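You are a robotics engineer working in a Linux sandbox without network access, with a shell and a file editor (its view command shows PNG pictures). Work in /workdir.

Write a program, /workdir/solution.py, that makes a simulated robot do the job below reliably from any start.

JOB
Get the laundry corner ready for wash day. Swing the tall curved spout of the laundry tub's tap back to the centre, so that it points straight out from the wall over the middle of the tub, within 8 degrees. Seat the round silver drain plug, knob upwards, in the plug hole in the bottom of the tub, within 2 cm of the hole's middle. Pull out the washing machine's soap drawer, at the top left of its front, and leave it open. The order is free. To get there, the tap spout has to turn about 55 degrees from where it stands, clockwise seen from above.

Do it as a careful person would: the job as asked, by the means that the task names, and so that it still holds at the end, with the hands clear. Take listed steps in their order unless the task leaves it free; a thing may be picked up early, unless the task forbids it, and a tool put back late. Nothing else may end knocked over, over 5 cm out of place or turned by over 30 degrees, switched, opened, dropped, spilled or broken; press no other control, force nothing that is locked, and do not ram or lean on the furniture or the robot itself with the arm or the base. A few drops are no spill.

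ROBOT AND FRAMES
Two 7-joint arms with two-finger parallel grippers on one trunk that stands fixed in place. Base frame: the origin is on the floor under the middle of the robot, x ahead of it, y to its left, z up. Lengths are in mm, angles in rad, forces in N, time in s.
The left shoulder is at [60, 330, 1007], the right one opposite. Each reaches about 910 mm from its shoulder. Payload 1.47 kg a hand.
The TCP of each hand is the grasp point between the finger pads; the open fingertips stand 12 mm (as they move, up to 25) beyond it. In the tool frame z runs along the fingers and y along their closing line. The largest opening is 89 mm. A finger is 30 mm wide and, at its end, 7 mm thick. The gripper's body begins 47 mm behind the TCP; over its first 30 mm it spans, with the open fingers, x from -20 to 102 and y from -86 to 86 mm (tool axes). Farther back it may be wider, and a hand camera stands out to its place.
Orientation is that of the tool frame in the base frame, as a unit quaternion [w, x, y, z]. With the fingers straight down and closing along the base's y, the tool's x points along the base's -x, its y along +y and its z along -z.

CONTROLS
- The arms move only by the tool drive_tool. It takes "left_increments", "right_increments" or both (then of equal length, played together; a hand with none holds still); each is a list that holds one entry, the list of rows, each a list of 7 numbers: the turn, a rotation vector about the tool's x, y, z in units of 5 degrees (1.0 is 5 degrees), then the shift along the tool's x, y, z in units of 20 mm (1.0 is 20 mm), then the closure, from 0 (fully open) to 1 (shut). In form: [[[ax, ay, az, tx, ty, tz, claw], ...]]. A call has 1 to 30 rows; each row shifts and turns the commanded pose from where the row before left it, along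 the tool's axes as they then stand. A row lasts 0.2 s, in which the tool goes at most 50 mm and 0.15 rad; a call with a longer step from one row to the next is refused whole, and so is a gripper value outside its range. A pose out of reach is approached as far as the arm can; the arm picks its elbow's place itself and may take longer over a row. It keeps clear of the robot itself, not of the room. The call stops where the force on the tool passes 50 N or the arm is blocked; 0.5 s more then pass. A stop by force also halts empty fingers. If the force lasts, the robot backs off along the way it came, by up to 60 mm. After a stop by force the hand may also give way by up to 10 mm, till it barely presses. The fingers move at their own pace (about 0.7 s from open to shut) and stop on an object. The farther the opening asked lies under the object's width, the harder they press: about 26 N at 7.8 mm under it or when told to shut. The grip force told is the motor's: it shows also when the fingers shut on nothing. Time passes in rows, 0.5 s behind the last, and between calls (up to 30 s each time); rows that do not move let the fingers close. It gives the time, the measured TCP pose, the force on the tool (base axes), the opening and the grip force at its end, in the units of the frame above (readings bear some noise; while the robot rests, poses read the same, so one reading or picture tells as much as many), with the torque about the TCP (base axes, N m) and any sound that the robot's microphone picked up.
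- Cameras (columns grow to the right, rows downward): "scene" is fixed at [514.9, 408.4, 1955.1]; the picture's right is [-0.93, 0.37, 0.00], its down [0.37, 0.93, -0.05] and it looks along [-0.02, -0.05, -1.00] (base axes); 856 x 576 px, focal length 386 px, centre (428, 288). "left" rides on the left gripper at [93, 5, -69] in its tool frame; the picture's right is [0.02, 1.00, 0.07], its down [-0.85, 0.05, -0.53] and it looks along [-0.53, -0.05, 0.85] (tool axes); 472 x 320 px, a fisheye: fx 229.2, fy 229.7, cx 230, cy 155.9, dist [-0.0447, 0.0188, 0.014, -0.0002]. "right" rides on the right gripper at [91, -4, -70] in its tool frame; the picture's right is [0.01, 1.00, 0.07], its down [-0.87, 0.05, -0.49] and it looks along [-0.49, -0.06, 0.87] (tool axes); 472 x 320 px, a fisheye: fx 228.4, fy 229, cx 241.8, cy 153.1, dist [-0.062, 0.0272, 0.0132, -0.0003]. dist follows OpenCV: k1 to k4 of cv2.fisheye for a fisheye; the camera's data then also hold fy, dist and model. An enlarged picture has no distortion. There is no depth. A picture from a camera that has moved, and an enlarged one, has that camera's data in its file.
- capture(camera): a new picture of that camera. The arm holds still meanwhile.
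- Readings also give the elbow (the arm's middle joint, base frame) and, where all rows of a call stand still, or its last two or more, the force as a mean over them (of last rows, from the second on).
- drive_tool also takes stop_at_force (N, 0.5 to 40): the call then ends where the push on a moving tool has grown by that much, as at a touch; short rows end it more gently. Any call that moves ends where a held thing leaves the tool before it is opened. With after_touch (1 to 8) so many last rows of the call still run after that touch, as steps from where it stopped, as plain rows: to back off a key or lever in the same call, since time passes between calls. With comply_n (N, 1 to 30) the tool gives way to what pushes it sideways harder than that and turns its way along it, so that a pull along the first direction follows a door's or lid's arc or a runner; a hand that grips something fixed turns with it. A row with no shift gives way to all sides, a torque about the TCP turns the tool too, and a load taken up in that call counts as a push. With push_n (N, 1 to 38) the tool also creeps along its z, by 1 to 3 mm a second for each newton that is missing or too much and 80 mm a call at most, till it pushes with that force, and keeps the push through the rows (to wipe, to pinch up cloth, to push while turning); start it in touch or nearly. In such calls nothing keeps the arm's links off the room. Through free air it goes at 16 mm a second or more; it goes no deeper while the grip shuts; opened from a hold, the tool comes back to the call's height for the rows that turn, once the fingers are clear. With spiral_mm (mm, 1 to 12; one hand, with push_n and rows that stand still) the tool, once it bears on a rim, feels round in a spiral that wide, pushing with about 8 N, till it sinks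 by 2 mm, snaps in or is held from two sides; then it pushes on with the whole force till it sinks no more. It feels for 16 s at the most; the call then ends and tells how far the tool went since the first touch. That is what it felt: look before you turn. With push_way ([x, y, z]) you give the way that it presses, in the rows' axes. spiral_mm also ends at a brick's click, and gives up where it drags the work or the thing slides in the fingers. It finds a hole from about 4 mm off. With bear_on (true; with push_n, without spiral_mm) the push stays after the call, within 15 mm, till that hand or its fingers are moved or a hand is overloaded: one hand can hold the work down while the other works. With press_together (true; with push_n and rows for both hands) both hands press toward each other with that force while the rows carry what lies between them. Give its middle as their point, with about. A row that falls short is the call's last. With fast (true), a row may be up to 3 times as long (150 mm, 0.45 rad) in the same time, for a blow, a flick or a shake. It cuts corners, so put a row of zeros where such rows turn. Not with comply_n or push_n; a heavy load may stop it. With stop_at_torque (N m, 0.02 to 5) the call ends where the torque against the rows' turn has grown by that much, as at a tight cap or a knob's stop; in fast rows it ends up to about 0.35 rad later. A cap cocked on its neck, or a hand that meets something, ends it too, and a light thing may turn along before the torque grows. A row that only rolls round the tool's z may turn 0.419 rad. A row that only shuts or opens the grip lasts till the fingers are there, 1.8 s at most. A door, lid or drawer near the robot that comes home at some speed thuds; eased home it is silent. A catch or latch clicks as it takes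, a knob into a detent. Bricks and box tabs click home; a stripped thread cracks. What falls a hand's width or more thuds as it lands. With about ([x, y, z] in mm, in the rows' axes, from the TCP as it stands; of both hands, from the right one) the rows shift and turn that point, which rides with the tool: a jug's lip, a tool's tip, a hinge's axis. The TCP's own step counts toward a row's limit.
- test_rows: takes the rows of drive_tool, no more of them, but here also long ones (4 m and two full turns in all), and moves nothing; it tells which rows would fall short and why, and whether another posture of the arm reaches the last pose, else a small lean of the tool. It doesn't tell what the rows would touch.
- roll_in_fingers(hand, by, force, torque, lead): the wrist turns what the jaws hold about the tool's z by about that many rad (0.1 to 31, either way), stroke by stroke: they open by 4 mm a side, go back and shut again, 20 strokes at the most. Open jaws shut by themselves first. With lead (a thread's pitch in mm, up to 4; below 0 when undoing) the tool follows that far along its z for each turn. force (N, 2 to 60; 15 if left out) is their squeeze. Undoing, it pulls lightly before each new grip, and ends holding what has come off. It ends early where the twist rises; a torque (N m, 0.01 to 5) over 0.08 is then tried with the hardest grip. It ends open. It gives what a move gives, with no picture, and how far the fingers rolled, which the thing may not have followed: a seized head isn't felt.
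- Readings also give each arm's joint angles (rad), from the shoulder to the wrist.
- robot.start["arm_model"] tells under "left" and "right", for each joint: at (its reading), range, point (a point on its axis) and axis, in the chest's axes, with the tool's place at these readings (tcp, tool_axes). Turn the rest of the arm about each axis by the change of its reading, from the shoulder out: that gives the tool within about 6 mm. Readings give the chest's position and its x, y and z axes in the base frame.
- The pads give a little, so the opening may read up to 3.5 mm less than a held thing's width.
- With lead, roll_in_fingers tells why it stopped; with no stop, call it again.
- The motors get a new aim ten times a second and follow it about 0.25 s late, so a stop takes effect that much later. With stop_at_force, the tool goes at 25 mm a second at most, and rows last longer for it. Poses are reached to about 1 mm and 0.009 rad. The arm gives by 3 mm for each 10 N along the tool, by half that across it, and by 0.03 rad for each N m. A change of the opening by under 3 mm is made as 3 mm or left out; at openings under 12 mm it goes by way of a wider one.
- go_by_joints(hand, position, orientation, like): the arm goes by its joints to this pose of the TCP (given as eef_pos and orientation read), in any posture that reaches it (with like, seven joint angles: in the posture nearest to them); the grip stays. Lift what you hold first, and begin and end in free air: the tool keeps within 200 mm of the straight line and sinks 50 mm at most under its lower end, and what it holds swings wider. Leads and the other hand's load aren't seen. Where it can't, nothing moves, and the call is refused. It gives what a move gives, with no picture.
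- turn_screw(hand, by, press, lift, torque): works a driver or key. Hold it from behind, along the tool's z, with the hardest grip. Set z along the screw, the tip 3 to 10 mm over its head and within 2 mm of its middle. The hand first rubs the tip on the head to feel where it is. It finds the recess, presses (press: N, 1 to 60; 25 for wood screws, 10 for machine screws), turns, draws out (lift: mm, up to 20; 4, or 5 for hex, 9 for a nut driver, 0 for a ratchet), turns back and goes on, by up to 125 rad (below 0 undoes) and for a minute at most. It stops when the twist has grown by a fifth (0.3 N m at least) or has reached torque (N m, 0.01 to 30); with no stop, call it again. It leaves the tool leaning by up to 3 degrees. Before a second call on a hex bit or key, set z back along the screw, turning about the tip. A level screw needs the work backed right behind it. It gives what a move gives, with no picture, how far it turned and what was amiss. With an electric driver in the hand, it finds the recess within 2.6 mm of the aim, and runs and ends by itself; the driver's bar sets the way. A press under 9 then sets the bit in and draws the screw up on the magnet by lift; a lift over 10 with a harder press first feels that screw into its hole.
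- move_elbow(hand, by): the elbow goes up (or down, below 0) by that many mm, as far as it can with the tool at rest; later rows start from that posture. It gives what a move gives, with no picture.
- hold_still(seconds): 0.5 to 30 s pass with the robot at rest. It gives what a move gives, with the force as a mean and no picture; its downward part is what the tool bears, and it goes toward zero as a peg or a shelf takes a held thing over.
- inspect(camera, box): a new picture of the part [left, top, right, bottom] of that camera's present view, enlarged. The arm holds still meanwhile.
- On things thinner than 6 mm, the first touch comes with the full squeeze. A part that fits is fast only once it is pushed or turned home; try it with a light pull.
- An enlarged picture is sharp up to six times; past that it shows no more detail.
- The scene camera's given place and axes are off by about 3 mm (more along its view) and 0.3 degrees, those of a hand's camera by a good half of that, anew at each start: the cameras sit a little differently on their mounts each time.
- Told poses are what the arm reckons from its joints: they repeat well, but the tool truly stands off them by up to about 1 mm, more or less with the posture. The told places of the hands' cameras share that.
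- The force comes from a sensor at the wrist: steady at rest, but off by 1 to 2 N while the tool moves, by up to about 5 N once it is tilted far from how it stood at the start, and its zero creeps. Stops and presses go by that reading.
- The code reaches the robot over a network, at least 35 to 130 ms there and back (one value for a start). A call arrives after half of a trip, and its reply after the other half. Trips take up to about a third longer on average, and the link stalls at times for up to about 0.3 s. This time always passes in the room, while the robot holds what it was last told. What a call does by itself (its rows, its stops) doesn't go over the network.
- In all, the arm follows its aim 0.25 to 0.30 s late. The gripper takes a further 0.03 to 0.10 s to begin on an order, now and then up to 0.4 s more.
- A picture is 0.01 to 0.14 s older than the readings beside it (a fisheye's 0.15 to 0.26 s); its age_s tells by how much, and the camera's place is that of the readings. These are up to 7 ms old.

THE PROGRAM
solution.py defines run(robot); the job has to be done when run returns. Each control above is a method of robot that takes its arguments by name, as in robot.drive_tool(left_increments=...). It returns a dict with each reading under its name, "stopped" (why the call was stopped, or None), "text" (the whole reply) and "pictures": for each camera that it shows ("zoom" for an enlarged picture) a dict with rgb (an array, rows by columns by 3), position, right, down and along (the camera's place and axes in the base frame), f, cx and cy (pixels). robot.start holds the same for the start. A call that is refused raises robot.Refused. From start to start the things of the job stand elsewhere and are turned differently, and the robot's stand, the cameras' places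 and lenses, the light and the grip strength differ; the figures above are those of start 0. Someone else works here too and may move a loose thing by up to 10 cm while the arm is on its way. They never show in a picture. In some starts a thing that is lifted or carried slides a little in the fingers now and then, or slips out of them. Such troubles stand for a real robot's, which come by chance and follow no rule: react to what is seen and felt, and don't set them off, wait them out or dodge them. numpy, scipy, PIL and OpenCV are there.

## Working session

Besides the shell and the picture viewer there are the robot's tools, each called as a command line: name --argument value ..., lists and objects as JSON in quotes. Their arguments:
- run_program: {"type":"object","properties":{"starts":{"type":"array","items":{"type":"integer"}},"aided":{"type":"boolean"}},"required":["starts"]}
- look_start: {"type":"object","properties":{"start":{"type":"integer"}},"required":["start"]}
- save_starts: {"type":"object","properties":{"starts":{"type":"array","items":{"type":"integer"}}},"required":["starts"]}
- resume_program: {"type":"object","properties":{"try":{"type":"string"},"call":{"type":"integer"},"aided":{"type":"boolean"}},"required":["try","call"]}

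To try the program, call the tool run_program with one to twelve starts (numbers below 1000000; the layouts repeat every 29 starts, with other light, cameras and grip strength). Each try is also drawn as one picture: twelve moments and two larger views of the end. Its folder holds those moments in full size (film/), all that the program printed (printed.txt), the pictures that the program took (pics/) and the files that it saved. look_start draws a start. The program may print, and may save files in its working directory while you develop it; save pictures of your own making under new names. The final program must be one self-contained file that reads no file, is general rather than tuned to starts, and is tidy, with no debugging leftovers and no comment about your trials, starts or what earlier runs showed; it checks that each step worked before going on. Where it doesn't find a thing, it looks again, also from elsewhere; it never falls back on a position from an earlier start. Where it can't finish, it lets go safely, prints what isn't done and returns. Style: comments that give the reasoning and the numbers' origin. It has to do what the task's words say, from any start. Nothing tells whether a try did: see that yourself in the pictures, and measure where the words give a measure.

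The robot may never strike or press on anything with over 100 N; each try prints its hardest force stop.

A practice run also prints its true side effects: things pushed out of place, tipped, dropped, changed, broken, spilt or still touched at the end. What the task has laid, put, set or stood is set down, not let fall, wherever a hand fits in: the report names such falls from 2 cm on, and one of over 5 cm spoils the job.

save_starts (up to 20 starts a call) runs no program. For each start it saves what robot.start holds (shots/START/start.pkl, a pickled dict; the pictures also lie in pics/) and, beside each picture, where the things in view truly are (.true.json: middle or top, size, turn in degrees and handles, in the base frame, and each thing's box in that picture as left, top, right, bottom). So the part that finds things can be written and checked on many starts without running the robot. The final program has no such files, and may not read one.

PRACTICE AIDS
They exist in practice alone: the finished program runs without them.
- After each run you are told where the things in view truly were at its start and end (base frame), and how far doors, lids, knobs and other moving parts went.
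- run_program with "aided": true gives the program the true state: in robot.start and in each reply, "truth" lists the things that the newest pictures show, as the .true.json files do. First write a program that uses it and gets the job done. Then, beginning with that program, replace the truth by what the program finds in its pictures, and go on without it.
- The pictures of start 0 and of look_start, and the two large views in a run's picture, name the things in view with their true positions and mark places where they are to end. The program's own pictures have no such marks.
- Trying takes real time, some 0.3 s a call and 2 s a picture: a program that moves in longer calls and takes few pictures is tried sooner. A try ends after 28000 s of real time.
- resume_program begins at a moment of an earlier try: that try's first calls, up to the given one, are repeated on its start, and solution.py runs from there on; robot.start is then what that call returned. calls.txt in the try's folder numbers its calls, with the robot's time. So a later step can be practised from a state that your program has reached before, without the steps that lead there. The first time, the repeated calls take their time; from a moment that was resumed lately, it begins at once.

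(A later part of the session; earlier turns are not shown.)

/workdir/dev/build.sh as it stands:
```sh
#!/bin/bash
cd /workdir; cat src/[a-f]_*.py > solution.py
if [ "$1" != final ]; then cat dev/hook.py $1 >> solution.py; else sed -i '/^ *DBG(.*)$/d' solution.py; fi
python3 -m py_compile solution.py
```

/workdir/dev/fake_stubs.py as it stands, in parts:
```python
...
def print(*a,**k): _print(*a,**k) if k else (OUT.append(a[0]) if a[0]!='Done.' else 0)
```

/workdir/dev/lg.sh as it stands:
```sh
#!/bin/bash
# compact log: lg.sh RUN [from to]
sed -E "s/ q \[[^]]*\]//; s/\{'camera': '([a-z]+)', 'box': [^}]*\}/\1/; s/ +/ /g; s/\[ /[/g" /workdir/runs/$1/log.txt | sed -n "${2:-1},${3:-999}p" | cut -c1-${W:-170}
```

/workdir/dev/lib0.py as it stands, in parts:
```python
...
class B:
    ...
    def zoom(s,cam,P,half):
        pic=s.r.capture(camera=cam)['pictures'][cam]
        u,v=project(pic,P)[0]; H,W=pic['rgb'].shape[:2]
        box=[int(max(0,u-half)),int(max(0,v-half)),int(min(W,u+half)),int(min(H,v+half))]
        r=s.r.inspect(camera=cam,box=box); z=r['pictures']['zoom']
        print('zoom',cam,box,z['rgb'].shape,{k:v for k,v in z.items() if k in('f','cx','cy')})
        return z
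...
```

run_program --starts '[305,219,222,12]'

```text
start 305: the program ran to its end; ended at 175 s after 94 calls; force stops 0; side effects: none; picture: runs/028_start305/film.png
truly, at the start (base frame, mm): tap spout middle [723.0, 748.0, 1140.0], turned to 55.0 degrees (shut 0.0, open 60.0); plug middle [752.0, 65.0, 873.0], turned -155.0 degrees; laundry tub plug hole top [506.0, 654.0, 560.0], turned -51.0 degrees; washing machine soap drawer middle [687.0, 126.0, 779.0], slid to 0.0 (shut 0.0, open 200.0); fuse box cover middle [-173.0, 510.0, 1417.0], turned to -0.0 degrees (shut 0.0, open 100.0)
truly, at the end (base frame, mm): tap spout middle [657.0, 777.0, 1140.0], turned to -0.3 degrees (shut 0.0, open 60.0); plug middle [508.0, 657.0, 573.0], turned -123.0 degrees; laundry tub plug hole top [506.0, 654.0, 560.0], turned -51.0 degrees; washing machine soap drawer middle [536.0, 4.0, 779.0], slid to 194.1 (shut 0.0, open 200.0); fuse box cover middle [-173.0, 510.0, 1417.0], turned to -0.0 degrees (shut 0.0, open 100.0)
truly, parts that move: tap spout turns from 0 (shut) to 60 (open) degrees: 55 at the start, -0.3 to 55 on the way, -0.3 at the end; washing machine soap drawer slides from 0 (shut) to 200 (open) mm: 0 at the start, 0 to 200 on the way, 194.1 at the end; fuse box cover turns from 0 (shut) to 100 (open) degrees: -0 at the start, -0 to -0 on the way, -0 at the end; cold tap turns from 0 (shut) to 85 (open) degrees: 0 at the start, 0 to 0 on the way, 0 at the end; hot tap turns from 0 (shut) to 85 (open) degrees: 0 at the start, 0 to 0 on the way, 0 at the end; washing machine program dial turns from 0 (shut) to 315 (open) degrees: 0 at the start, 0 to 0 on the way, 0 at the end; washing machine door turns from 0 (shut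) to 130 (open) degrees: 0 at the start, 0 to 0 on the way, 0 at the end
Done.

start 219: the program ran to its end; ended at 159 s after 79 calls; force stops 0; side effects: none; picture: runs/028_start219/film.png
truly, at the start (base frame, mm): tap spout middle [598.0, 857.0, 1129.0], turned to 55.0 degrees (shut 0.0, open 60.0); plug middle [687.0, 315.0, 863.0], turned 142.0 degrees; laundry tub plug hole top [388.0, 748.0, 549.0], turned -47.0 degrees; washing machine soap drawer middle [583.0, 212.0, 769.0], slid to 33.2 (shut 0.0, open 200.0)
truly, at the end (base frame, mm): tap spout middle [531.0, 880.0, 1129.0], turned to 1.3 degrees (shut 0.0, open 60.0); plug middle [388.0, 744.0, 563.0], turned 158.0 degrees; laundry tub plug hole top [388.0, 748.0, 549.0], turned -47.0 degrees; washing machine soap drawer middle [466.0, 101.0, 769.0], slid to 194.1 (shut 0.0, open 200.0)
truly, parts that move: tap spout turns from 0 (shut) to 60 (open) degrees: 55 at the start, 1.2 to 55 on the way, 1.3 at the end; washing machine soap drawer slides from 0 (shut) to 200 (open) mm: 33.2 at the start, 33 to 200 on the way, 194.1 at the end; cold tap turns from 0 (shut) to 85 (open) degrees: 0 at the start, 0 to 0 on the way, 0 at the end; hot tap turns from 0 (shut) to 85 (open) degrees: 0 at the start, 0 to 0 on the way, 0 at the end; washing machine program dial turns from 0 (shut) to 315 (open) degrees: 0 at the start, 0 to 0 on the way, 0 at the end; washing machine power button slides from 0 (shut) to 2 (open) mm: -0 at the start, -0 to -0 on the way, -0 at the end; washing machine door turns from 0 (shut) to 130 (open) degrees: 0 at the start, 0 to 0 on the way, 0 at the end
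Done.

start 222: the program ran to its end; ended at 130 s after 65 calls; force stops 0; side effects: none; picture: runs/028_start222/film.png
truly, at the start (base frame, mm): tap spout middle [693.0, 731.0, 1125.0], turned to 55.0 degrees (shut 0.0, open 60.0); plug middle [582.0, 141.0, 858.0], turned -157.0 degrees; laundry tub plug hole top [477.0, 635.0, 545.0], turned -50.0 degrees; washing machine soap drawer middle [637.0, 87.0, 764.0], slid to 33.6 (shut 0.0, open 200.0)
truly, at the end (base frame, mm): tap spout middle [628.0, 757.0, 1125.0], turned to 1.6 degrees (shut 0.0, open 60.0); plug middle [481.0, 635.0, 558.0], turned -152.0 degrees; laundry tub plug hole top [477.0, 635.0, 545.0], turned -50.0 degrees; washing machine soap drawer middle [513.0, -15.0, 764.0], slid to 194.3 (shut 0.0, open 200.0)
truly, parts that move: tap spout turns from 0 (shut) to 60 (open) degrees: 55 at the start, 1.6 to 55.9 on the way, 1.6 at the end; washing machine soap drawer slides from 0 (shut) to 200 (open) mm: 33.6 at the start, 33.6 to 200 on the way, 194.3 at the end; hot tap turns from 0 (shut) to 85 (open) degrees: 0 at the start, 0 to 0 on the way, 0 at the end; cold tap turns from 0 (shut) to 85 (open) degrees: 0 at the start, 0 to 0 on the way, 0 at the end; washing machine program dial turns from 0 (shut) to 315 (open) degrees: 0 at the start, 0 to 0 on the way, 0 at the end; washing machine power button slides from 0 (shut) to 2 (open) mm: -0 at the start, -0 to -0 on the way, -0 at the end; washing machine door turns from 0 (shut) to 130 (open) degrees: 0 at the start, 0 to 0 on the way, 0 at the end
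Done.

start 12: the program ran to its end; ended at 186 s after 99 calls; force stops 0; side effects: none; picture: runs/028_start12/film.png
truly, at the start (base frame, mm): tap spout middle [305.0, 1072.0, 1138.0], turned to 55.0 degrees (shut 0.0, open 60.0); plug middle [668.0, 278.0, 871.0], turned -46.0 degrees; laundry tub plug hole top [112.0, 935.0, 558.0], turned -39.0 degrees; washing machine soap drawer middle [399.0, 456.0, 777.0], slid to 0.0 (shut 0.0, open 200.0)
truly, at the end (base frame, mm): tap spout middle [234.0, 1086.0, 1138.0], turned to -0.4 degrees (shut 0.0, open 60.0); plug middle [110.0, 937.0, 572.0], turned -35.0 degrees; laundry tub plug hole top [112.0, 935.0, 558.0], turned -39.0 degrees; washing machine soap drawer middle [297.0, 330.0, 777.0], slid to 161.7 (shut 0.0, open 200.0)
truly, parts that move: tap spout turns from 0 (shut) to 60 (open) degrees: 55 at the start, -0.4 to 55 on the way, -0.4 at the end; washing machine soap drawer slides from 0 (shut) to 200 (open) mm: 0 at the start, 0 to 161.8 on the way, 161.7 at the end; cold tap turns from 0 (shut) to 85 (open) degrees: 0 at the start, 0 to 0 on the way, 0 at the end; hot tap turns from 0 (shut) to 85 (open) degrees: 0 at the start, 0 to 0 on the way, 0 at the end; washing machine program dial turns from 0 (shut) to 315 (open) degrees: 0 at the start, 0 to 0 on the way, 0 at the end; washer water valve turns from 0 (shut) to 90 (open) degrees: 0 at the start, 0 to 0 on the way, 0 at the end; washing machine door turns from 0 (shut) to 130 (open) degrees: 0 at the start, 0 to 0 on the way, 0 at the end; washing machine power button slides from 0 (shut) to 2 (open) mm: -0 at the start, -0 to -0 on the way, -0 at the end
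Done.
```

```bash
cd /workdir && for s in 305 219 222 12; do W=130 dev/lg.sh 028_start$s 1 300 | grep -v go_by | grep -A8 "drawer style"; done
```

```text
drawer style right ledge 200 (15, 0, 1) 40.52
 #79 drive r t 145.50 p [573. 4.2 766.6] F [-0.7 -1.1 -1.8] w 51.60 
 #80 drive r t 150.10 p [601.8 44.9 767.2] F [-0.4 -0.8 -2. ] w 51.60 
 #81 drive r t 151.70 p [601.3 44.2 764.1] F [0.4 -0.5 -5.3] w 24.10 
 #82 drive r t 156.30 p [477. -56.3 764.1] F [0.2 -0.4 -2.4] w 24.10 
 #83 drive r t 160.60 p [445.5 -81.6 764.4] F [-1.7 -0.4 -2.4] w 24.10 !! stopped in row 17 (right hand): the force on the tool ch
 #84 drive r t 161.40 p [450.1 -77.8 764.2] F [-0.7 -1.5 -1.2] w 24.10 
 #85 drive r t 163.20 p [450.1 -77.8 764.2] F [-0.6 -1.1 -1.8] w 49.60 
 #86 drive r t 164.60 p [427.3 -111.3 764.3] F [-0.6 -0.9 -2. ] w 49.60 
drawer style right ledge 200 (30, 0, 1) 47.73
 #58 drive r t 123.10 p [502. 64.6 754.2] F [0.4 0.2 0. ] w 52.00 
 #59 drive r t 127.70 p [515.9 112.4 754.1] F [0.5 0.3 0.1] w 52.00 
 #60 drive r t 129.30 p [516. 112.4 754.3] F [0.6 0.2 1.2] w 24.00 
 #61 drive r t 132.90 p [416.2 18.8 754.2] F [0.6 1.5 0.2] w 24.00 
 #62 drive r t 136.40 p [393.8 -1.5 754.5] F [0.6 -0.5 1.4] w 24.00 !! stopped in row 15 (right hand): the force on the tool chang
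 #63 drive r t 137.20 p [398.1 2.3 754.5] F [2.1 -2. 0.3] w 24.00 
 #64 drive r t 138.60 p [397.4 3. 754.5] F [0.4 0. 0.3] w 49.60 
 #65 drive r t 139.90 p [385.7 -35.5 754.5] F [0.5 0.2 0.4] w 49.60 
drawer style right ledge 200 (30, 0, 1) 50.64
 #49 drive r t 100.30 p [550. -57.1 750. ] F [-1.2 1.7 0.9] w 51.80 
 #50 drive r t 104.90 p [567.2 -9.6 749.8] F [-1.4 1.6 0.7] w 51.80 
 #51 drive r t 106.60 p [567.1 -10. 749.3] F [-2.3 1.6 0.7] w 24.00 
 #52 drive r t 110.20 p [463.9 -95.1 749.4] F [0. 0.8 1.6] w 24.00 
 #53 drive r t 114.00 p [438.9 -116. 749.5] F [-0.7 1.2 2. ] w 24.00 !! stopped in row 15 (right hand): the force on the tool chan
 #54 drive r t 114.90 p [443.1 -112.4 749.7] F [-0.7 -0.6 2.6] w 24.00 
 #55 drive r t 116.50 p [443.4 -111.4 749.6] F [-1.2 1.6 0.7] w 49.60 
 #56 drive r t 117.80 p [429.1 -150. 749.3] F [-1.3 1.5 0.5] w 49.60 
drawer style right ledge 87 (45, 0, 1) 17.56
 #67 drive r t 125.70 p [359.6 294.4 761.6] F [1.8 3.3 0.7] w 51.90 
 #68 drive r t 130.30 p [354.7 343.7 761.7] F [1.5 3.1 0.5] w 51.90 
 #69 drive r t 131.80 p [353.9 344.2 763.2] F [1.9 4. 2.7] w 24.20 
 #70 drive r t 134.40 p [309.2 289.2 763.1] F [1.9 3.2 1.5] w 24.20 
 #71 drive r t 136.20 p [300.6 278.4 763. ] F [2.4 3.3 1.3] w 24.20 
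 #72 drive r t 137.80 p [300.6 278.4 763. ] F [1.8 3.3 0.6] w 49.50 
 #73 drive r t 138.70 p [304.3 238.5 763.3] F [1.4 3.2 0.9] w 49.50 
 #74 drive r t 140.30 p [304.5 238.5 763.1] F [1.6 3.1 0.8] w 88.90 
--
drawer style right panel 149 (20, 0, 1) 24.42
 #83 drive r t 157.20 p [272.8 359.8 893.3] F [1. 0.1 0.4] w 48.80 
 #84 drive r t 162.80 p [272.4 360. 831.7] F [0.9 0.1 0.5] w 48.80 
 #85 drive r t 164.30 p [272.5 360.4 832.2] F [0.7 0.1 0.4] w 22.60 
 #86 drive r t 166.90 p [237.2 317. 832.3] F [1.7 1.1 3.1] w 22.60 
 #87 drive r t 169.30 p [223.7 300.4 832.5] F [1.8 1.1 3.9] w 22.60 
 #88 drive r t 170.80 p [223.1 300.6 831.4] F [0.8 0.2 0.3] w 49.50 
 #89 drive r t 172.20 p [223.3 299.5 891.8] F [0.9 0.3 0.1] w 49.50 
 #90 drive r t 173.80 p [223.3 299.7 891.7] F [0.9 0.2 0.1] w 88.90 
```

```bash
cd /workdir && dev/build.sh final && cp solution.py dev/final_b.py && awk 'length>100' solution.py; grep -n "DBG\|truth\|TIP_GAP\|[^_]open(" solution.py; sed -n '/^HOVER/,/^def carry_poses/p;/^def pick_up/,/^def seat_plug/p;/^def open_drawer/,/^# ----/p' solution.py
```

```text
HOVER = 79      # from this far back the camera sees the whole plug between the open fingers
TIP_GAIN = 1.5  # the fingertips come forward by about this much as they close on the knob
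EASY = -25      # the merit of a low carry with fair room and a tilt of 45 degrees


def knob_grasp(plug, heading, tilt):
    """The hand on the plug's knob, its fingers tilted from upright towards the heading."""
    out, sin, cos = turn(Z, heading) @ X, np.sin(np.radians(tilt)), np.cos(np.radians(tilt))
    z, x = sin * out - cos * Z, cos * out + sin * Z
    # The knob is short, so the fingers' lowest corner goes right down onto the disc, as nearly
    # under the knob as leaves the knob's middle 9 mm inside the pads' edges.
    corner = plug + DISC_TOP * Z - FINGER_HALF * (cos - sin) * abs(cos - sin) * out
    return pose(corner + FINGER_HALF * x - FINGERTIP * z, z, x)


def carry_poses(plug, goal, heading, tilt, swing, lift):
def pick_up(body, hand, plug, style):
    """From the hover: take the knob and tell where the plug stood, or None if it has moved off."""
    hover = body.tool(hand)
    for opening in (62, 45):    # wide for the second look; then so that the tips are over the disc
        seen = plug_close_up(body, hand, plug)
        if seen is None or np.linalg.norm(seen - plug) > 20:
            let_go(body, hand, [hover])
            return None
        plug, grasp = seen, knob_grasp(seen, *style[:2])
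        body.closure[hand] = 1 - opening / WIDE
        body.move(hand, [shifted(grasp, 26 * Z)], 20)       # the tips are still above the knob
    # The camera is least sure of distance, so the height is taken from a touch on the disc.
    if body.touch(hand, shifted(grasp, -18 * Z)):
        plug = plug + ((body.tool(hand) - grasp)[2, 3] + TIP_GAIN) * Z
        body.move(hand, [knob_grasp(plug, *style[:2])])
    take_hold(body, hand, KNOB_WIDTH, "plug's knob")
    return plug


def set_down(body, hand, down):
    """Lower the plug by feel, so that it stands before the fingers open."""
    body.move(hand, [shifted(down, 25 * Z)])
    body.touch(hand, shifted(down, -22 * Z))
    let_go(body, hand, [backed(down, HOVER)])


def carry(body, hand, plug, goal, style):
    _, grasp, lifted, across, over, down = carry_poses(plug, goal, *style)
    held = body.width(hand)
    stopped = body.follow(hand, [lifted], 15)
    if body.width(hand) < held - 2:     # the pads are on the knob's rounded top
        stopped = "the knob is sliding out"
    stopped = stopped or body.follow(hand, [across, over], 45)
    if body.width(hand) < KNOB_WIDTH / 3:
        raise Trouble("the plug slipped out of the fingers")
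    if stopped:
        # Still holding it: put it on the surface below, or else back where it came from.
        here = body.tool(hand)
        if here[0, 3] < TUB_HALF - 100:
            set_down(body, hand, shifted(here, (down - here)[2, 3] * Z))
        else:
            body.move(hand, [lifted])
            set_down(body, hand, grasp)
        raise Trouble(f"the hand with the plug was stopped ({stopped})")
    set_down(body, hand, down)


def seat_plug(body):
def open_drawer(body):
    goal = fully_open(body)
    for _ in range(5):
        if find_drawer(body) > goal - 20:   # half a metre from its origin the frame may be 10 off
            return
        hand, way, thickness, end = plan_pull(body, goal)
        body.grip(hand, thickness + 28)
        body.touch(hand, way[1])
        take_hold(body, hand, thickness, "drawer")
        # The grip has drawn the hand to the handle's true place; pulling from there doesn't bind.
        way = [shifted(step, (body.tool(hand) - way[1])[:3, 3]) for step in way]
        body.drawer = end
        haul(body, hand, way[2:-2])
        # The last piece goes by feel, and the drawer is eased off whatever stops it.
        if body.touch(hand, shifted(way[-2], -10 * Y) if end == goal else way[-2]):
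            body.move(hand, [shifted(body.tool(hand), 6 * Y)])
        let_go(body, hand, [shifted(way[-1], (body.tool(hand) - way[-2])[1, 3] * Y)])
    raise Trouble("the drawer doesn't stay out")


# ---------------------------------------------------------------- the job
```

run_program --starts '[400,401,402,403,404,405,406,407,408,409,410,411]'

```text
start 400: the program ran to its end; ended at 137 s after 68 calls; force stops 0; side effects: none; picture: runs/029_start400/film.png
truly, at the start (base frame, mm): tap spout middle [645.0, 768.0, 1128.0], turned to 55.0 degrees (shut 0.0, open 60.0); plug middle [632.0, 159.0, 861.0], turned 115.0 degrees; laundry tub plug hole top [429.0, 674.0, 548.0], turned -51.0 degrees; washing machine soap drawer middle [591.0, 130.0, 767.0], slid to 26.6 (shut 0.0, open 200.0)
truly, at the end (base frame, mm): tap spout middle [579.0, 797.0, 1128.0], turned to -0.3 degrees (shut 0.0, open 60.0); plug middle [430.0, 679.0, 561.0], turned 134.0 degrees; laundry tub plug hole top [429.0, 674.0, 548.0], turned -51.0 degrees; washing machine soap drawer middle [461.0, 24.0, 767.0], slid to 193.7 (shut 0.0, open 200.0)
truly, parts that move: tap spout turns from 0 (shut) to 60 (open) degrees: 55 at the start, -0.3 to 55.4 on the way, -0.3 at the end; washing machine soap drawer slides from 0 (shut) to 200 (open) mm: 26.6 at the start, 26.6 to 200 on the way, 193.7 at the end; cold tap turns from 0 (shut) to 85 (open) degrees: 0 at the start, 0 to 0 on the way, 0 at the end; hot tap turns from 0 (shut) to 85 (open) degrees: 0 at the start, 0 to 0 on the way, 0 at the end; washing machine program dial turns from 0 (shut) to 315 (open) degrees: 0 at the start, 0 to 0 on the way, 0 at the end; washing machine door turns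 from 0 (shut) to 130 (open) degrees: 0 at the start, 0 to 0 on the way, 0 at the end
Done.

start 401: the program ran to its end; ended at 175 s after 100 calls; force stops 0; side effects: none; picture: runs/029_start401/film.png
truly, at the start (base frame, mm): tap spout middle [615.0, 810.0, 1121.0], turned to 55.0 degrees (shut 0.0, open 60.0); plug middle [797.0, 432.0, 854.0], turned 28.0 degrees; laundry tub plug hole top [411.0, 692.0, 541.0], turned -44.0 degrees; washing machine soap drawer middle [635.0, 170.0, 760.0], slid to 26.5 (shut 0.0, open 200.0); fuse box cover middle [-246.0, 467.0, 1398.0], turned to -0.0 degrees (shut 0.0, open 100.0)
truly, at the end (base frame, mm): tap spout middle [545.0, 832.0, 1121.0], turned to -1.3 degrees (shut 0.0, open 60.0); plug middle [412.0, 693.0, 554.0], turned -15.0 degrees; laundry tub plug hole top [411.0, 692.0, 541.0], turned -44.0 degrees; washing machine soap drawer middle [517.0, 49.0, 760.0], slid to 194.8 (shut 0.0, open 200.0)
truly, parts that move: tap spout turns from 0 (shut) to 60 (open) degrees: 55 at the start, -1.3 to 55 on the way, -1.3 at the end; washing machine soap drawer slides from 0 (shut) to 200 (open) mm: 26.5 at the start, 26.2 to 200 on the way, 194.8 at the end; fuse box cover turns from 0 (shut) to 100 (open) degrees: -0 at the start, -0 to -0 on the way, -0 at the end; cold tap turns from 0 (shut) to 85 (open) degrees: 0 at the start, 0 to 0 on the way, 0 at the end; hot tap turns from 0 (shut) to 85 (open) degrees: 0 at the start, 0 to 0 on the way, 0 at the end; washing machine program dial turns from 0 (shut) to 315 (open) degrees: 0 at the start, 0 to 0 on the way, 0 at the end; washing machine door turns from 0 (shut) to 130 (open) degrees: 0 at the start, 0 to 0 on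 the way, 0 at the end
Done.

start 402: the program ran to its end; ended at 127 s after 63 calls; force stops 0; side effects: none; picture: runs/029_start402/film.png
truly, at the start (base frame, mm): tap spout middle [581.0, 829.0, 1132.0], turned to 55.0 degrees (shut 0.0, open 60.0); plug middle [704.0, 65.0, 866.0], turned -55.0 degrees; laundry tub plug hole top [375.0, 713.0, 552.0], turned -45.0 degrees; washing machine soap drawer middle [585.0, 181.0, 772.0], slid to 36.4 (shut 0.0, open 200.0)
truly, at the end (base frame, mm): tap spout middle [512.0, 850.0, 1132.0], turned to -0.1 degrees (shut 0.0, open 60.0); plug middle [373.0, 716.0, 566.0], turned -63.0 degrees; laundry tub plug hole top [375.0, 713.0, 552.0], turned -45.0 degrees; washing machine soap drawer middle [474.0, 69.0, 772.0], slid to 193.9 (shut 0.0, open 200.0)
truly, parts that move: tap spout turns from 0 (shut) to 60 (open) degrees: 55 at the start, -0.1 to 55 on the way, -0.1 at the end; washing machine soap drawer slides from 0 (shut) to 200 (open) mm: 36.4 at the start, 36.4 to 200 on the way, 193.9 at the end; cold tap turns from 0 (shut) to 85 (open) degrees: 0 at the start, 0 to 0 on the way, 0 at the end; hot tap turns from 0 (shut) to 85 (open) degrees: 0 at the start, 0 to 0 on the way, 0 at the end; washing machine program dial turns from 0 (shut) to 315 (open) degrees: 0 at the start, 0 to 0 on the way, 0 at the end; washing machine power button slides from 0 (shut) to 2 (open) mm: -0 at the start, -0 to -0 on the way, -0 at the end; washing machine start button slides from 0 (shut) to 2 (open) mm: -0 at the start, -0 to -0 on the way, -0 at the end; washing machine door turns from 0 (shut) to 130 (open) degrees: 0 at the start, 0 to 0 on the way, 0 at the end
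Done.

start 403: the program ran to its end; ended at 139 s after 75 calls; force stops 0; side effects: none; picture: runs/029_start403/film.png
truly, at the start (base frame, mm): tap spout middle [611.0, 849.0, 1134.0], turned to 55.0 degrees (shut 0.0, open 60.0); plug middle [839.0, 80.0, 867.0], turned -7.0 degrees; laundry tub plug hole top [420.0, 710.0, 554.0], turned -38.0 degrees; washing machine soap drawer middle [691.0, 208.0, 773.0], slid to 34.4 (shut 0.0, open 200.0); fuse box cover middle [-210.0, 420.0, 1410.0], turned to -0.0 degrees (shut 0.0, open 100.0)
truly, at the end (base frame, mm): tap spout middle [541.0, 862.0, 1134.0], turned to 0.4 degrees (shut 0.0, open 60.0); plug middle [420.0, 711.0, 567.0], turned 104.0 degrees; laundry tub plug hole top [420.0, 710.0, 554.0], turned -38.0 degrees; washing machine soap drawer middle [592.0, 82.0, 773.0], slid to 194.9 (shut 0.0, open 200.0)
truly, parts that move: tap spout turns from 0 (shut) to 60 (open) degrees: 55 at the start, 0.4 to 55 on the way, 0.4 at the end; washing machine soap drawer slides from 0 (shut) to 200 (open) mm: 34.4 at the start, 34.4 to 200 on the way, 194.9 at the end; fuse box cover turns from 0 (shut) to 100 (open) degrees: -0 at the start, -0 to -0 on the way, -0 at the end; hot tap turns from 0 (shut) to 85 (open) degrees: 0 at the start, 0 to 0 on the way, 0 at the end; cold tap turns from 0 (shut) to 85 (open) degrees: 0 at the start, 0 to 0 on the way, 0 at the end; washing machine program dial turns from 0 (shut) to 315 (open) degrees: 0 at the start, 0 to 0 on the way, 0 at the end; washing machine door turns from 0 (shut) to 130 (open) degrees: 0 at the start, 0 to 0 on the way, 0 at the end; washing machine power button slides from 0 (shut) to 2 (open) mm: -0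 at the start, -0 to -0 on the way, -0 at the end
Done.

start 404: the program ran to its end; ended at 130 s after 68 calls; force stops 0; side effects: none; picture: runs/029_start404/film.png
truly, at the start (base frame, mm): tap spout middle [693.0, 716.0, 1122.0], turned to 55.0 degrees (shut 0.0, open 60.0); plug middle [787.0, 54.0, 856.0], turned 143.0 degrees; laundry tub plug hole top [478.0, 618.0, 542.0], turned -50.0 degrees; washing machine soap drawer middle [651.0, 77.0, 762.0], slid to 25.2 (shut 0.0, open 200.0)
truly, at the end (base frame, mm): tap spout middle [626.0, 743.0, 1122.0], turned to 0.4 degrees (shut 0.0, open 60.0); plug middle [481.0, 618.0, 556.0], turned 165.0 degrees; laundry tub plug hole top [478.0, 618.0, 542.0], turned -50.0 degrees; washing machine soap drawer middle [522.0, -32.0, 762.0], slid to 194.1 (shut 0.0, open 200.0)
truly, parts that move: tap spout turns from 0 (shut) to 60 (open) degrees: 55 at the start, 0.4 to 55.8 on the way, 0.4 at the end; washing machine soap drawer slides from 0 (shut) to 200 (open) mm: 25.2 at the start, 24.8 to 200 on the way, 194.1 at the end; hot tap turns from 0 (shut) to 85 (open) degrees: 0 at the start, 0 to 0 on the way, 0 at the end; cold tap turns from 0 (shut) to 85 (open) degrees: 0 at the start, 0 to 0 on the way, 0 at the end; washing machine program dial turns from 0 (shut) to 315 (open) degrees: 0 at the start, 0 to 0 on the way, 0 at the end; washing machine power button slides from 0 (shut) to 2 (open) mm: -0 at the start, -0 to -0 on the way, -0 at the end; washing machine door turns from 0 (shut) to 130 (open) degrees: 0 at the start, 0 to 0 on the way, 0 at the end
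Done.

start 405: the program ran to its end; ended at 125 s after 67 calls; force stops 0; side effects: none; picture: runs/029_start405/film.png
truly, at the start (base frame, mm): tap spout middle [602.0, 792.0, 1124.0], turned to 55.0 degrees (shut 0.0, open 60.0); plug middle [725.0, 7.0, 857.0], turned 135.0 degrees; laundry tub plug hole top [393.0, 682.0, 544.0], turned -47.0 degrees; washing machine soap drawer middle [590.0, 147.0, 764.0], slid to 31.8 (shut 0.0, open 200.0)
truly, at the end (base frame, mm): tap spout middle [534.0, 816.0, 1124.0], turned to -0.2 degrees (shut 0.0, open 60.0); plug middle [392.0, 687.0, 557.0], turned 127.0 degrees; laundry tub plug hole top [393.0, 682.0, 544.0], turned -47.0 degrees; washing machine soap drawer middle [472.0, 36.0, 764.0], slid to 194.2 (shut 0.0, open 200.0)
truly, parts that move: tap spout turns from 0 (shut) to 60 (open) degrees: 55 at the start, -0.2 to 55 on the way, -0.2 at the end; washing machine soap drawer slides from 0 (shut) to 200 (open) mm: 31.8 at the start, 31.8 to 200 on the way, 194.2 at the end; cold tap turns from 0 (shut) to 85 (open) degrees: 0 at the start, 0 to 0 on the way, 0 at the end; hot tap turns from 0 (shut) to 85 (open) degrees: 0 at the start, 0 to 0 on the way, 0 at the end; washing machine program dial turns from 0 (shut) to 315 (open) degrees: 0 at the start, 0 to 0 on the way, 0 at the end; washing machine door turns from 0 (shut) to 130 (open) degrees: 0 at the start, 0 to 0 on the way, 0 at the end; washing machine power button slides from 0 (shut) to 2 (open) mm: -0 at the start, -0 to -0 on the way, -0 at the end
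Done.

start 406: the program ran to its end; ended at 132 s after 69 calls; force stops 0; side effects: none; picture: runs/029_start406/film.png
truly, at the start (base frame, mm): tap spout middle [665.0, 800.0, 1133.0], turned to 55.0 degrees (shut 0.0, open 60.0); plug middle [760.0, 350.0, 866.0], turned -149.0 degrees; laundry tub plug hole top [457.0, 690.0, 553.0], turned -46.0 degrees; washing machine soap drawer middle [679.0, 177.0, 772.0], slid to 0.0 (shut 0.0, open 200.0); fuse box cover middle [-209.0, 491.0, 1409.0], turned to -0.0 degrees (shut 0.0, open 100.0)
truly, at the end (base frame, mm): tap spout middle [597.0, 823.0, 1133.0], turned to 0.0 degrees (shut 0.0, open 60.0); plug middle [455.0, 691.0, 566.0], turned -156.0 degrees; laundry tub plug hole top [457.0, 690.0, 553.0], turned -46.0 degrees; washing machine soap drawer middle [538.0, 43.0, 772.0], slid to 194.5 (shut 0.0, open 200.0); fuse box cover middle [-209.0, 491.0, 1409.0], turned to -0.0 degrees (shut 0.0, open 100.0)
truly, parts that move: tap spout turns from 0 (shut) to 60 (open) degrees: 55 at the start, 0 to 55 on the way, 0 at the end; washing machine soap drawer slides from 0 (shut) to 200 (open) mm: 0 at the start, 0 to 200 on the way, 194.5 at the end; fuse box cover turns from 0 (shut) to 100 (open) degrees: -0 at the start, -0 to -0 on the way, -0 at the end; cold tap turns from 0 (shut) to 85 (open) degrees: 0 at the start, 0 to 0 on the way, 0 at the end; hot tap turns from 0 (shut) to 85 (open) degrees: 0 at the start, 0 to 0 on the way, 0 at the end; washing machine program dial turns from 0 (shut) to 315 (open) degrees: 0 at the start, 0 to 0 on the way, 0 at the end; washing machine door turns from 0 (shut) to 130 (open) degrees: 0 at the start, 0 to 0 on the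 way, 0 at the end
Done.

start 407: the program ran to its end; ended at 234 s after 140 calls; force stops 0; side effects: none; picture: runs/029_start407/film.png
truly, at the start (base frame, mm): tap spout middle [762.0, 696.0, 1129.0], turned to 55.0 degrees (shut 0.0, open 60.0); plug middle [828.0, -80.0, 863.0], turned 37.0 degrees; laundry tub plug hole top [546.0, 600.0, 549.0], turned -50.0 degrees; washing machine soap drawer middle [732.0, 73.0, 769.0], slid to 0.0 (shut 0.0, open 200.0)
truly, at the end (base frame, mm): tap spout middle [696.0, 722.0, 1129.0], turned to 1.2 degrees (shut 0.0, open 60.0); plug middle [548.0, 598.0, 563.0], turned 61.0 degrees; laundry tub plug hole top [546.0, 600.0, 549.0], turned -50.0 degrees; washing machine soap drawer middle [582.0, -50.0, 769.0], slid to 194.5 (shut 0.0, open 200.0)
truly, parts that move: tap spout turns from 0 (shut) to 60 (open) degrees: 55 at the start, 1.2 to 55.1 on the way, 1.2 at the end; washing machine soap drawer slides from 0 (shut) to 200 (open) mm: 0 at the start, 0 to 200 on the way, 194.5 at the end; hot tap turns from 0 (shut) to 85 (open) degrees: 0 at the start, 0 to 0 on the way, 0 at the end; cold tap turns from 0 (shut) to 85 (open) degrees: 0 at the start, 0 to 0 on the way, 0 at the end; washing machine program dial turns from 0 (shut) to 315 (open) degrees: 0 at the start, 0 to 0 on the way, 0 at the end; washing machine door turns from 0 (shut) to 130 (open) degrees: 0 at the start, 0 to 0 on the way, 0 at the end; washing machine power button slides from 0 (shut) to 2 (open) mm: -0 at the start, -0 to -0 on the way, -0 at the end
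Setback: the fingers missed the plug's knob.
Setback: the plug slipped out of the fingers.
Done.

start 408: the program ran to its end; ended at 190 s after 101 calls; force stops 0; side effects: none; picture: runs/029_start408/film.png
truly, at the start (base frame, mm): tap spout middle [981.0, 222.0, 1127.0], turned to 55.0 degrees (shut 0.0, open 60.0); plug middle [690.0, -284.0, 861.0], turned 86.0 degrees; laundry tub plug hole top [752.0, 280.0, 547.0], turned -89.0 degrees; washing machine soap drawer middle [573.0, -249.0, 767.0], slid to 0.0 (shut 0.0, open 200.0)
truly, at the end (base frame, mm): tap spout middle [946.0, 282.0, 1127.0], turned to 2.4 degrees (shut 0.0, open 60.0); plug middle [749.0, 277.0, 561.0], turned 101.0 degrees; laundry tub plug hole top [752.0, 280.0, 547.0], turned -89.0 degrees; washing machine soap drawer middle [379.0, -254.0, 767.0], slid to 193.8 (shut 0.0, open 200.0)
truly, parts that move: tap spout turns from 0 (shut) to 60 (open) degrees: 55 at the start, 2.3 to 55.2 on the way, 2.4 at the end; washing machine soap drawer slides from 0 (shut) to 200 (open) mm: 0 at the start, 0 to 200 on the way, 193.8 at the end; hot tap turns from 0 (shut) to 85 (open) degrees: 0 at the start, 0 to 0 on the way, 0 at the end; cold tap turns from 0 (shut) to 85 (open) degrees: 0 at the start, 0 to 0 on the way, 0 at the end; washing machine program dial turns from 0 (shut) to 315 (open) degrees: 0 at the start, 0 to 0 on the way, 0 at the end; washing machine power button slides from 0 (shut) to 2 (open) mm: -0 at the start, -0 to -0 on the way, -0 at the end; washing machine door turns from 0 (shut) to 130 (open) degrees: 0 at the start, 0 to 0 on the way, 0 at the end
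Done.

start 409: the program ran to its end; ended at 168 s after 86 calls; force stops 0; side effects: none; picture: runs/029_start409/film.png
truly, at the start (base frame, mm): tap spout middle [616.0, 760.0, 1130.0], turned to 55.0 degrees (shut 0.0, open 60.0); plug middle [796.0, 47.0, 863.0], turned -25.0 degrees; laundry tub plug hole top [403.0, 659.0, 550.0], turned -49.0 degrees; washing machine soap drawer middle [602.0, 137.0, 769.0], slid to 0.0 (shut 0.0, open 200.0)
truly, at the end (base frame, mm): tap spout middle [550.0, 786.0, 1130.0], turned to 0.2 degrees (shut 0.0, open 60.0); plug middle [404.0, 659.0, 563.0], turned -12.0 degrees; laundry tub plug hole top [403.0, 659.0, 550.0], turned -49.0 degrees; washing machine soap drawer middle [456.0, 9.0, 769.0], slid to 194.3 (shut 0.0, open 200.0)
truly, parts that move: tap spout turns from 0 (shut) to 60 (open) degrees: 55 at the start, 0.2 to 55 on the way, 0.2 at the end; washing machine soap drawer slides from 0 (shut) to 200 (open) mm: 0 at the start, 0 to 200 on the way, 194.3 at the end; cold tap turns from 0 (shut) to 85 (open) degrees: 0 at the start, 0 to 0 on the way, 0 at the end; hot tap turns from 0 (shut) to 85 (open) degrees: 0 at the start, 0 to 0 on the way, 0 at the end; washing machine program dial turns from 0 (shut) to 315 (open) degrees: 0 at the start, 0 to 0 on the way, 0 at the end; washing machine power button slides from 0 (shut) to 2 (open) mm: -0 at the start, -0 to -0 on the way, -0 at the end; washer water valve turns from 0 (shut) to 90 (open) degrees: 0 at the start, 0 to 0 on the way, 0 at the end; washing machine door turns from 0 (shut) to 130 (open) degrees: 0 at the start, 0 to 0 on the way, 0 at the end
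Setback: the plug slipped out of the fingers.
Done.

start 410: the program ran to its end; ended at 163 s after 89 calls; force stops 0; side effects: none; picture: runs/029_start410/film.png
truly, at the start (base frame, mm): tap spout middle [671.0, 762.0, 1140.0], turned to 55.0 degrees (shut 0.0, open 60.0); plug middle [842.0, -98.0, 873.0], turned 114.0 degrees; laundry tub plug hole top [458.0, 661.0, 560.0], turned -49.0 degrees; washing machine soap drawer middle [627.0, 113.0, 779.0], slid to 39.7 (shut 0.0, open 200.0)
truly, at the end (base frame, mm): tap spout middle [603.0, 789.0, 1140.0], turned to -0.5 degrees (shut 0.0, open 60.0); plug middle [457.0, 662.0, 573.0], turned 116.0 degrees; laundry tub plug hole top [458.0, 661.0, 560.0], turned -49.0 degrees; washing machine soap drawer middle [511.0, 12.0, 779.0], slid to 194.1 (shut 0.0, open 200.0)
truly, parts that move: tap spout turns from 0 (shut) to 60 (open) degrees: 55 at the start, -0.5 to 55 on the way, -0.5 at the end; washing machine soap drawer slides from 0 (shut) to 200 (open) mm: 39.7 at the start, 39.7 to 200 on the way, 194.1 at the end; cold tap turns from 0 (shut) to 85 (open) degrees: 0 at the start, 0 to 0 on the way, 0 at the end; hot tap turns from 0 (shut) to 85 (open) degrees: 0 at the start, 0 to 0 on the way, 0 at the end; washing machine program dial turns from 0 (shut) to 315 (open) degrees: 0 at the start, 0 to 0 on the way, 0 at the end; washing machine door turns from 0 (shut) to 130 (open) degrees: 0 at the start, 0 to 0 on the way, 0 at the end; washing machine power button slides from 0 (shut) to 2 (open) mm: -0 at the start, -0 to -0 on the way, -0 at the end
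Done.

start 411: the program ran to its end; ended at 126 s after 68 calls; force stops 0; side effects: none; picture: runs/029_start411/film.png
truly, at the start (base frame, mm): tap spout middle [635.0, 796.0, 1120.0], turned to 55.0 degrees (shut 0.0, open 60.0); plug middle [645.0, 162.0, 854.0], turned 133.0 degrees; laundry tub plug hole top [431.0, 677.0, 540.0], turned -44.0 degrees; washing machine soap drawer middle [651.0, 150.0, 760.0], slid to 33.6 (shut 0.0, open 200.0)
truly, at the end (base frame, mm): tap spout middle [567.0, 816.0, 1120.0], turned to 0.8 degrees (shut 0.0, open 60.0); plug middle [436.0, 680.0, 554.0], turned 152.0 degrees; laundry tub plug hole top [431.0, 677.0, 540.0], turned -44.0 degrees; washing machine soap drawer middle [539.0, 34.0, 760.0], slid to 195.2 (shut 0.0, open 200.0)
truly, parts that move: tap spout turns from 0 (shut) to 60 (open) degrees: 55 at the start, 0.8 to 55.9 on the way, 0.8 at the end; washing machine soap drawer slides from 0 (shut) to 200 (open) mm: 33.6 at the start, 9.7 to 200 on the way, 195.2 at the end; hot tap turns from 0 (shut) to 85 (open) degrees: 0 at the start, 0 to 0 on the way, 0 at the end; cold tap turns from 0 (shut) to 85 (open) degrees: 0 at the start, 0 to 0 on the way, 0 at the end; washing machine program dial turns from 0 (shut) to 315 (open) degrees: 0 at the start, 0 to 0 on the way, 0 at the end; washing machine power button slides from 0 (shut) to 2 (open) mm: -0 at the start, -0 to -0 on the way, -0 at the end; washing machine door turns from 0 (shut) to 130 (open) degrees: 0 at the start, 0 to 0 on the way, 0 at the end
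Done.
```

```bash
cd /workdir && sed -n 10,60p runs/029_start407/calls.txt | tr '\n' ';'; echo; sed -n 38,70p runs/029_start411/calls.txt | tr '\n' ';'; echo; ls runs/029_start411/pics | grep png | tr '\n' ' '; ls dev; python3 - <<'E'
from PIL import Image, ImageDraw
import glob
fs=sorted(glob.glob('/workdir/runs/029_start407/pics/*zoom.png'))[2:14]
W=Image.new('RGB',(1440,960))
for i,f in enumerate(fs):
    im=Image.open(f); im.thumbnail((360,320)); ImageDraw.Draw(im).text((4,4),f[-12:],fill='red'); W.paste(im,(i%4*360,i//4*320))
W.save('/tmp/z.png')
fs=sorted(glob.glob('/workdir/runs/029_start411/pics/*zoom.png'))[-5:-3]
print(fs)
W=Image.new('RGB',(1600,700))
for i,f in enumerate(fs):
    im=Image.open(f); im.thumbnail((800,700)); W.paste(im,(i*800,0))
W.save('/tmp/z2.png')
E
```

```text
10 13.9 s go_by_joints;11 13.9 s inspect;12 17.8 s go_by_joints;13 19.2 s go_by_joints;14 19.3 s inspect;15 20.8 s drive_tool;16 20.8 s inspect;17 22.3 s drive_tool;18 25.5 s drive_tool;19 26.3 s drive_tool;20 27.9 s drive_tool;21 29.2 s drive_tool;22 31.8 s drive_tool;23 33.4 s drive_tool;24 36.4 s drive_tool;25 38.0 s drive_tool;26 39.5 s drive_tool;27 41.0 s drive_tool;28 41.1 s inspect;29 44.9 s go_by_joints;30 47.2 s go_by_joints;31 48.7 s go_by_joints;32 50.2 s go_by_joints;33 50.2 s inspect;34 51.6 s drive_tool;35 51.7 s inspect;36 52.6 s drive_tool;37 56.3 s drive_tool;38 57.1 s drive_tool;39 58.6 s drive_tool;40 59.4 s drive_tool;41 61.0 s drive_tool;42 63.6 s drive_tool;43 65.2 s drive_tool;44 67.5 s go_by_joints;45 68.9 s go_by_joints;46 69.0 s inspect;47 72.5 s go_by_joints;48 75.3 s go_by_joints;49 75.4 s inspect;50 77.0 s drive_tool;51 77.0 s inspect;52 79.2 s drive_tool;53 82.4 s drive_tool;54 83.2 s drive_tool;55 84.8 s drive_tool;56 86.0 s drive_tool;57 86.8 s drive_tool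;58 88.4 s drive_tool;59 91.0 s drive_tool;60 92.5 s drive_tool;
38 72.7 s drive_tool;39 74.5 s go_by_joints;40 76.2 s go_by_joints;41 77.9 s go_by_joints;42 78.0 s inspect;43 81.5 s go_by_joints;44 84.6 s go_by_joints;45 84.6 s inspect;46 86.4 s go_by_joints;47 86.4 s inspect;48 88.7 s go_by_joints;49 90.6 s go_by_joints;50 92.2 s drive_tool;51 96.8 s drive_tool;52 98.3 s drive_tool;53 102.9 s drive_tool;54 106.7 s drive_tool;55 107.5 s drive_tool;56 109.3 s drive_tool;57 110.5 s drive_tool;58 112.0 s drive_tool;59 114.2 s go_by_joints;60 115.8 s go_by_joints;61 117.5 s go_by_joints;62 119.1 s go_by_joints;63 119.2 s inspect;64 122.2 s go_by_joints;65 125.1 s go_by_joints;66 125.2 s inspect;67 125.3 s inspect;68 125.6 s inspect;
000_left.png 000_right.png 000_scene.png 005_zoom.png 009_zoom.png 012_zoom.png 016_zoom.png 018_zoom.png 034_zoom.png 037_zoom.png 055_zoom.png 059_zoom.png 061_zoom.png 082_zoom.png 086_zoom.png 087_zoom.png 088_zoom.png F_009_start0.npy
F_009_start2.npy
F_011_start1.npy
F_011_start12.npy
F_011_start16.npy
F_011_start17.npy
F_011_start3.npy
F_011_start4.npy
F_011_start5.npy
F_011_start6.npy
F_011_start7.npy
F_011_start77.npy
F_011_start8.npy
F_011_start9.npy
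build.sh
camfix.npy
common.py
ed.py
exp1.py
exp2.py
exp3.py
exp4.py
f0.txt
f1.txt
fake.py
fake2.py
fake3.py
fake_stubs.py
final_a.py
final_b.py
hook.py
kin0.py
lg.sh
lib.py
lib0.py
m.png
m0.png
m1.png
m2.png
meas.py
mont.py
ortho.py
ortho2.py
ov.py
slides.py
sm.py
t2.py
t3.py
t4.py
t5.py
t6.py
t7.py
t_c2.py
t_corner.py
t_dr.py
t_dr2.py
t_dr3.py
t_far.py
t_fp.py
t_ik.py
t_mv.py
t_room.py
t_see.py
t_sp2.py
t_sp3.py
t_spout.py
tri.py
['/workdir/runs/029_start411/pics/061_zoom.png', '/workdir/runs/029_start411/pics/082_zoom.png']
```

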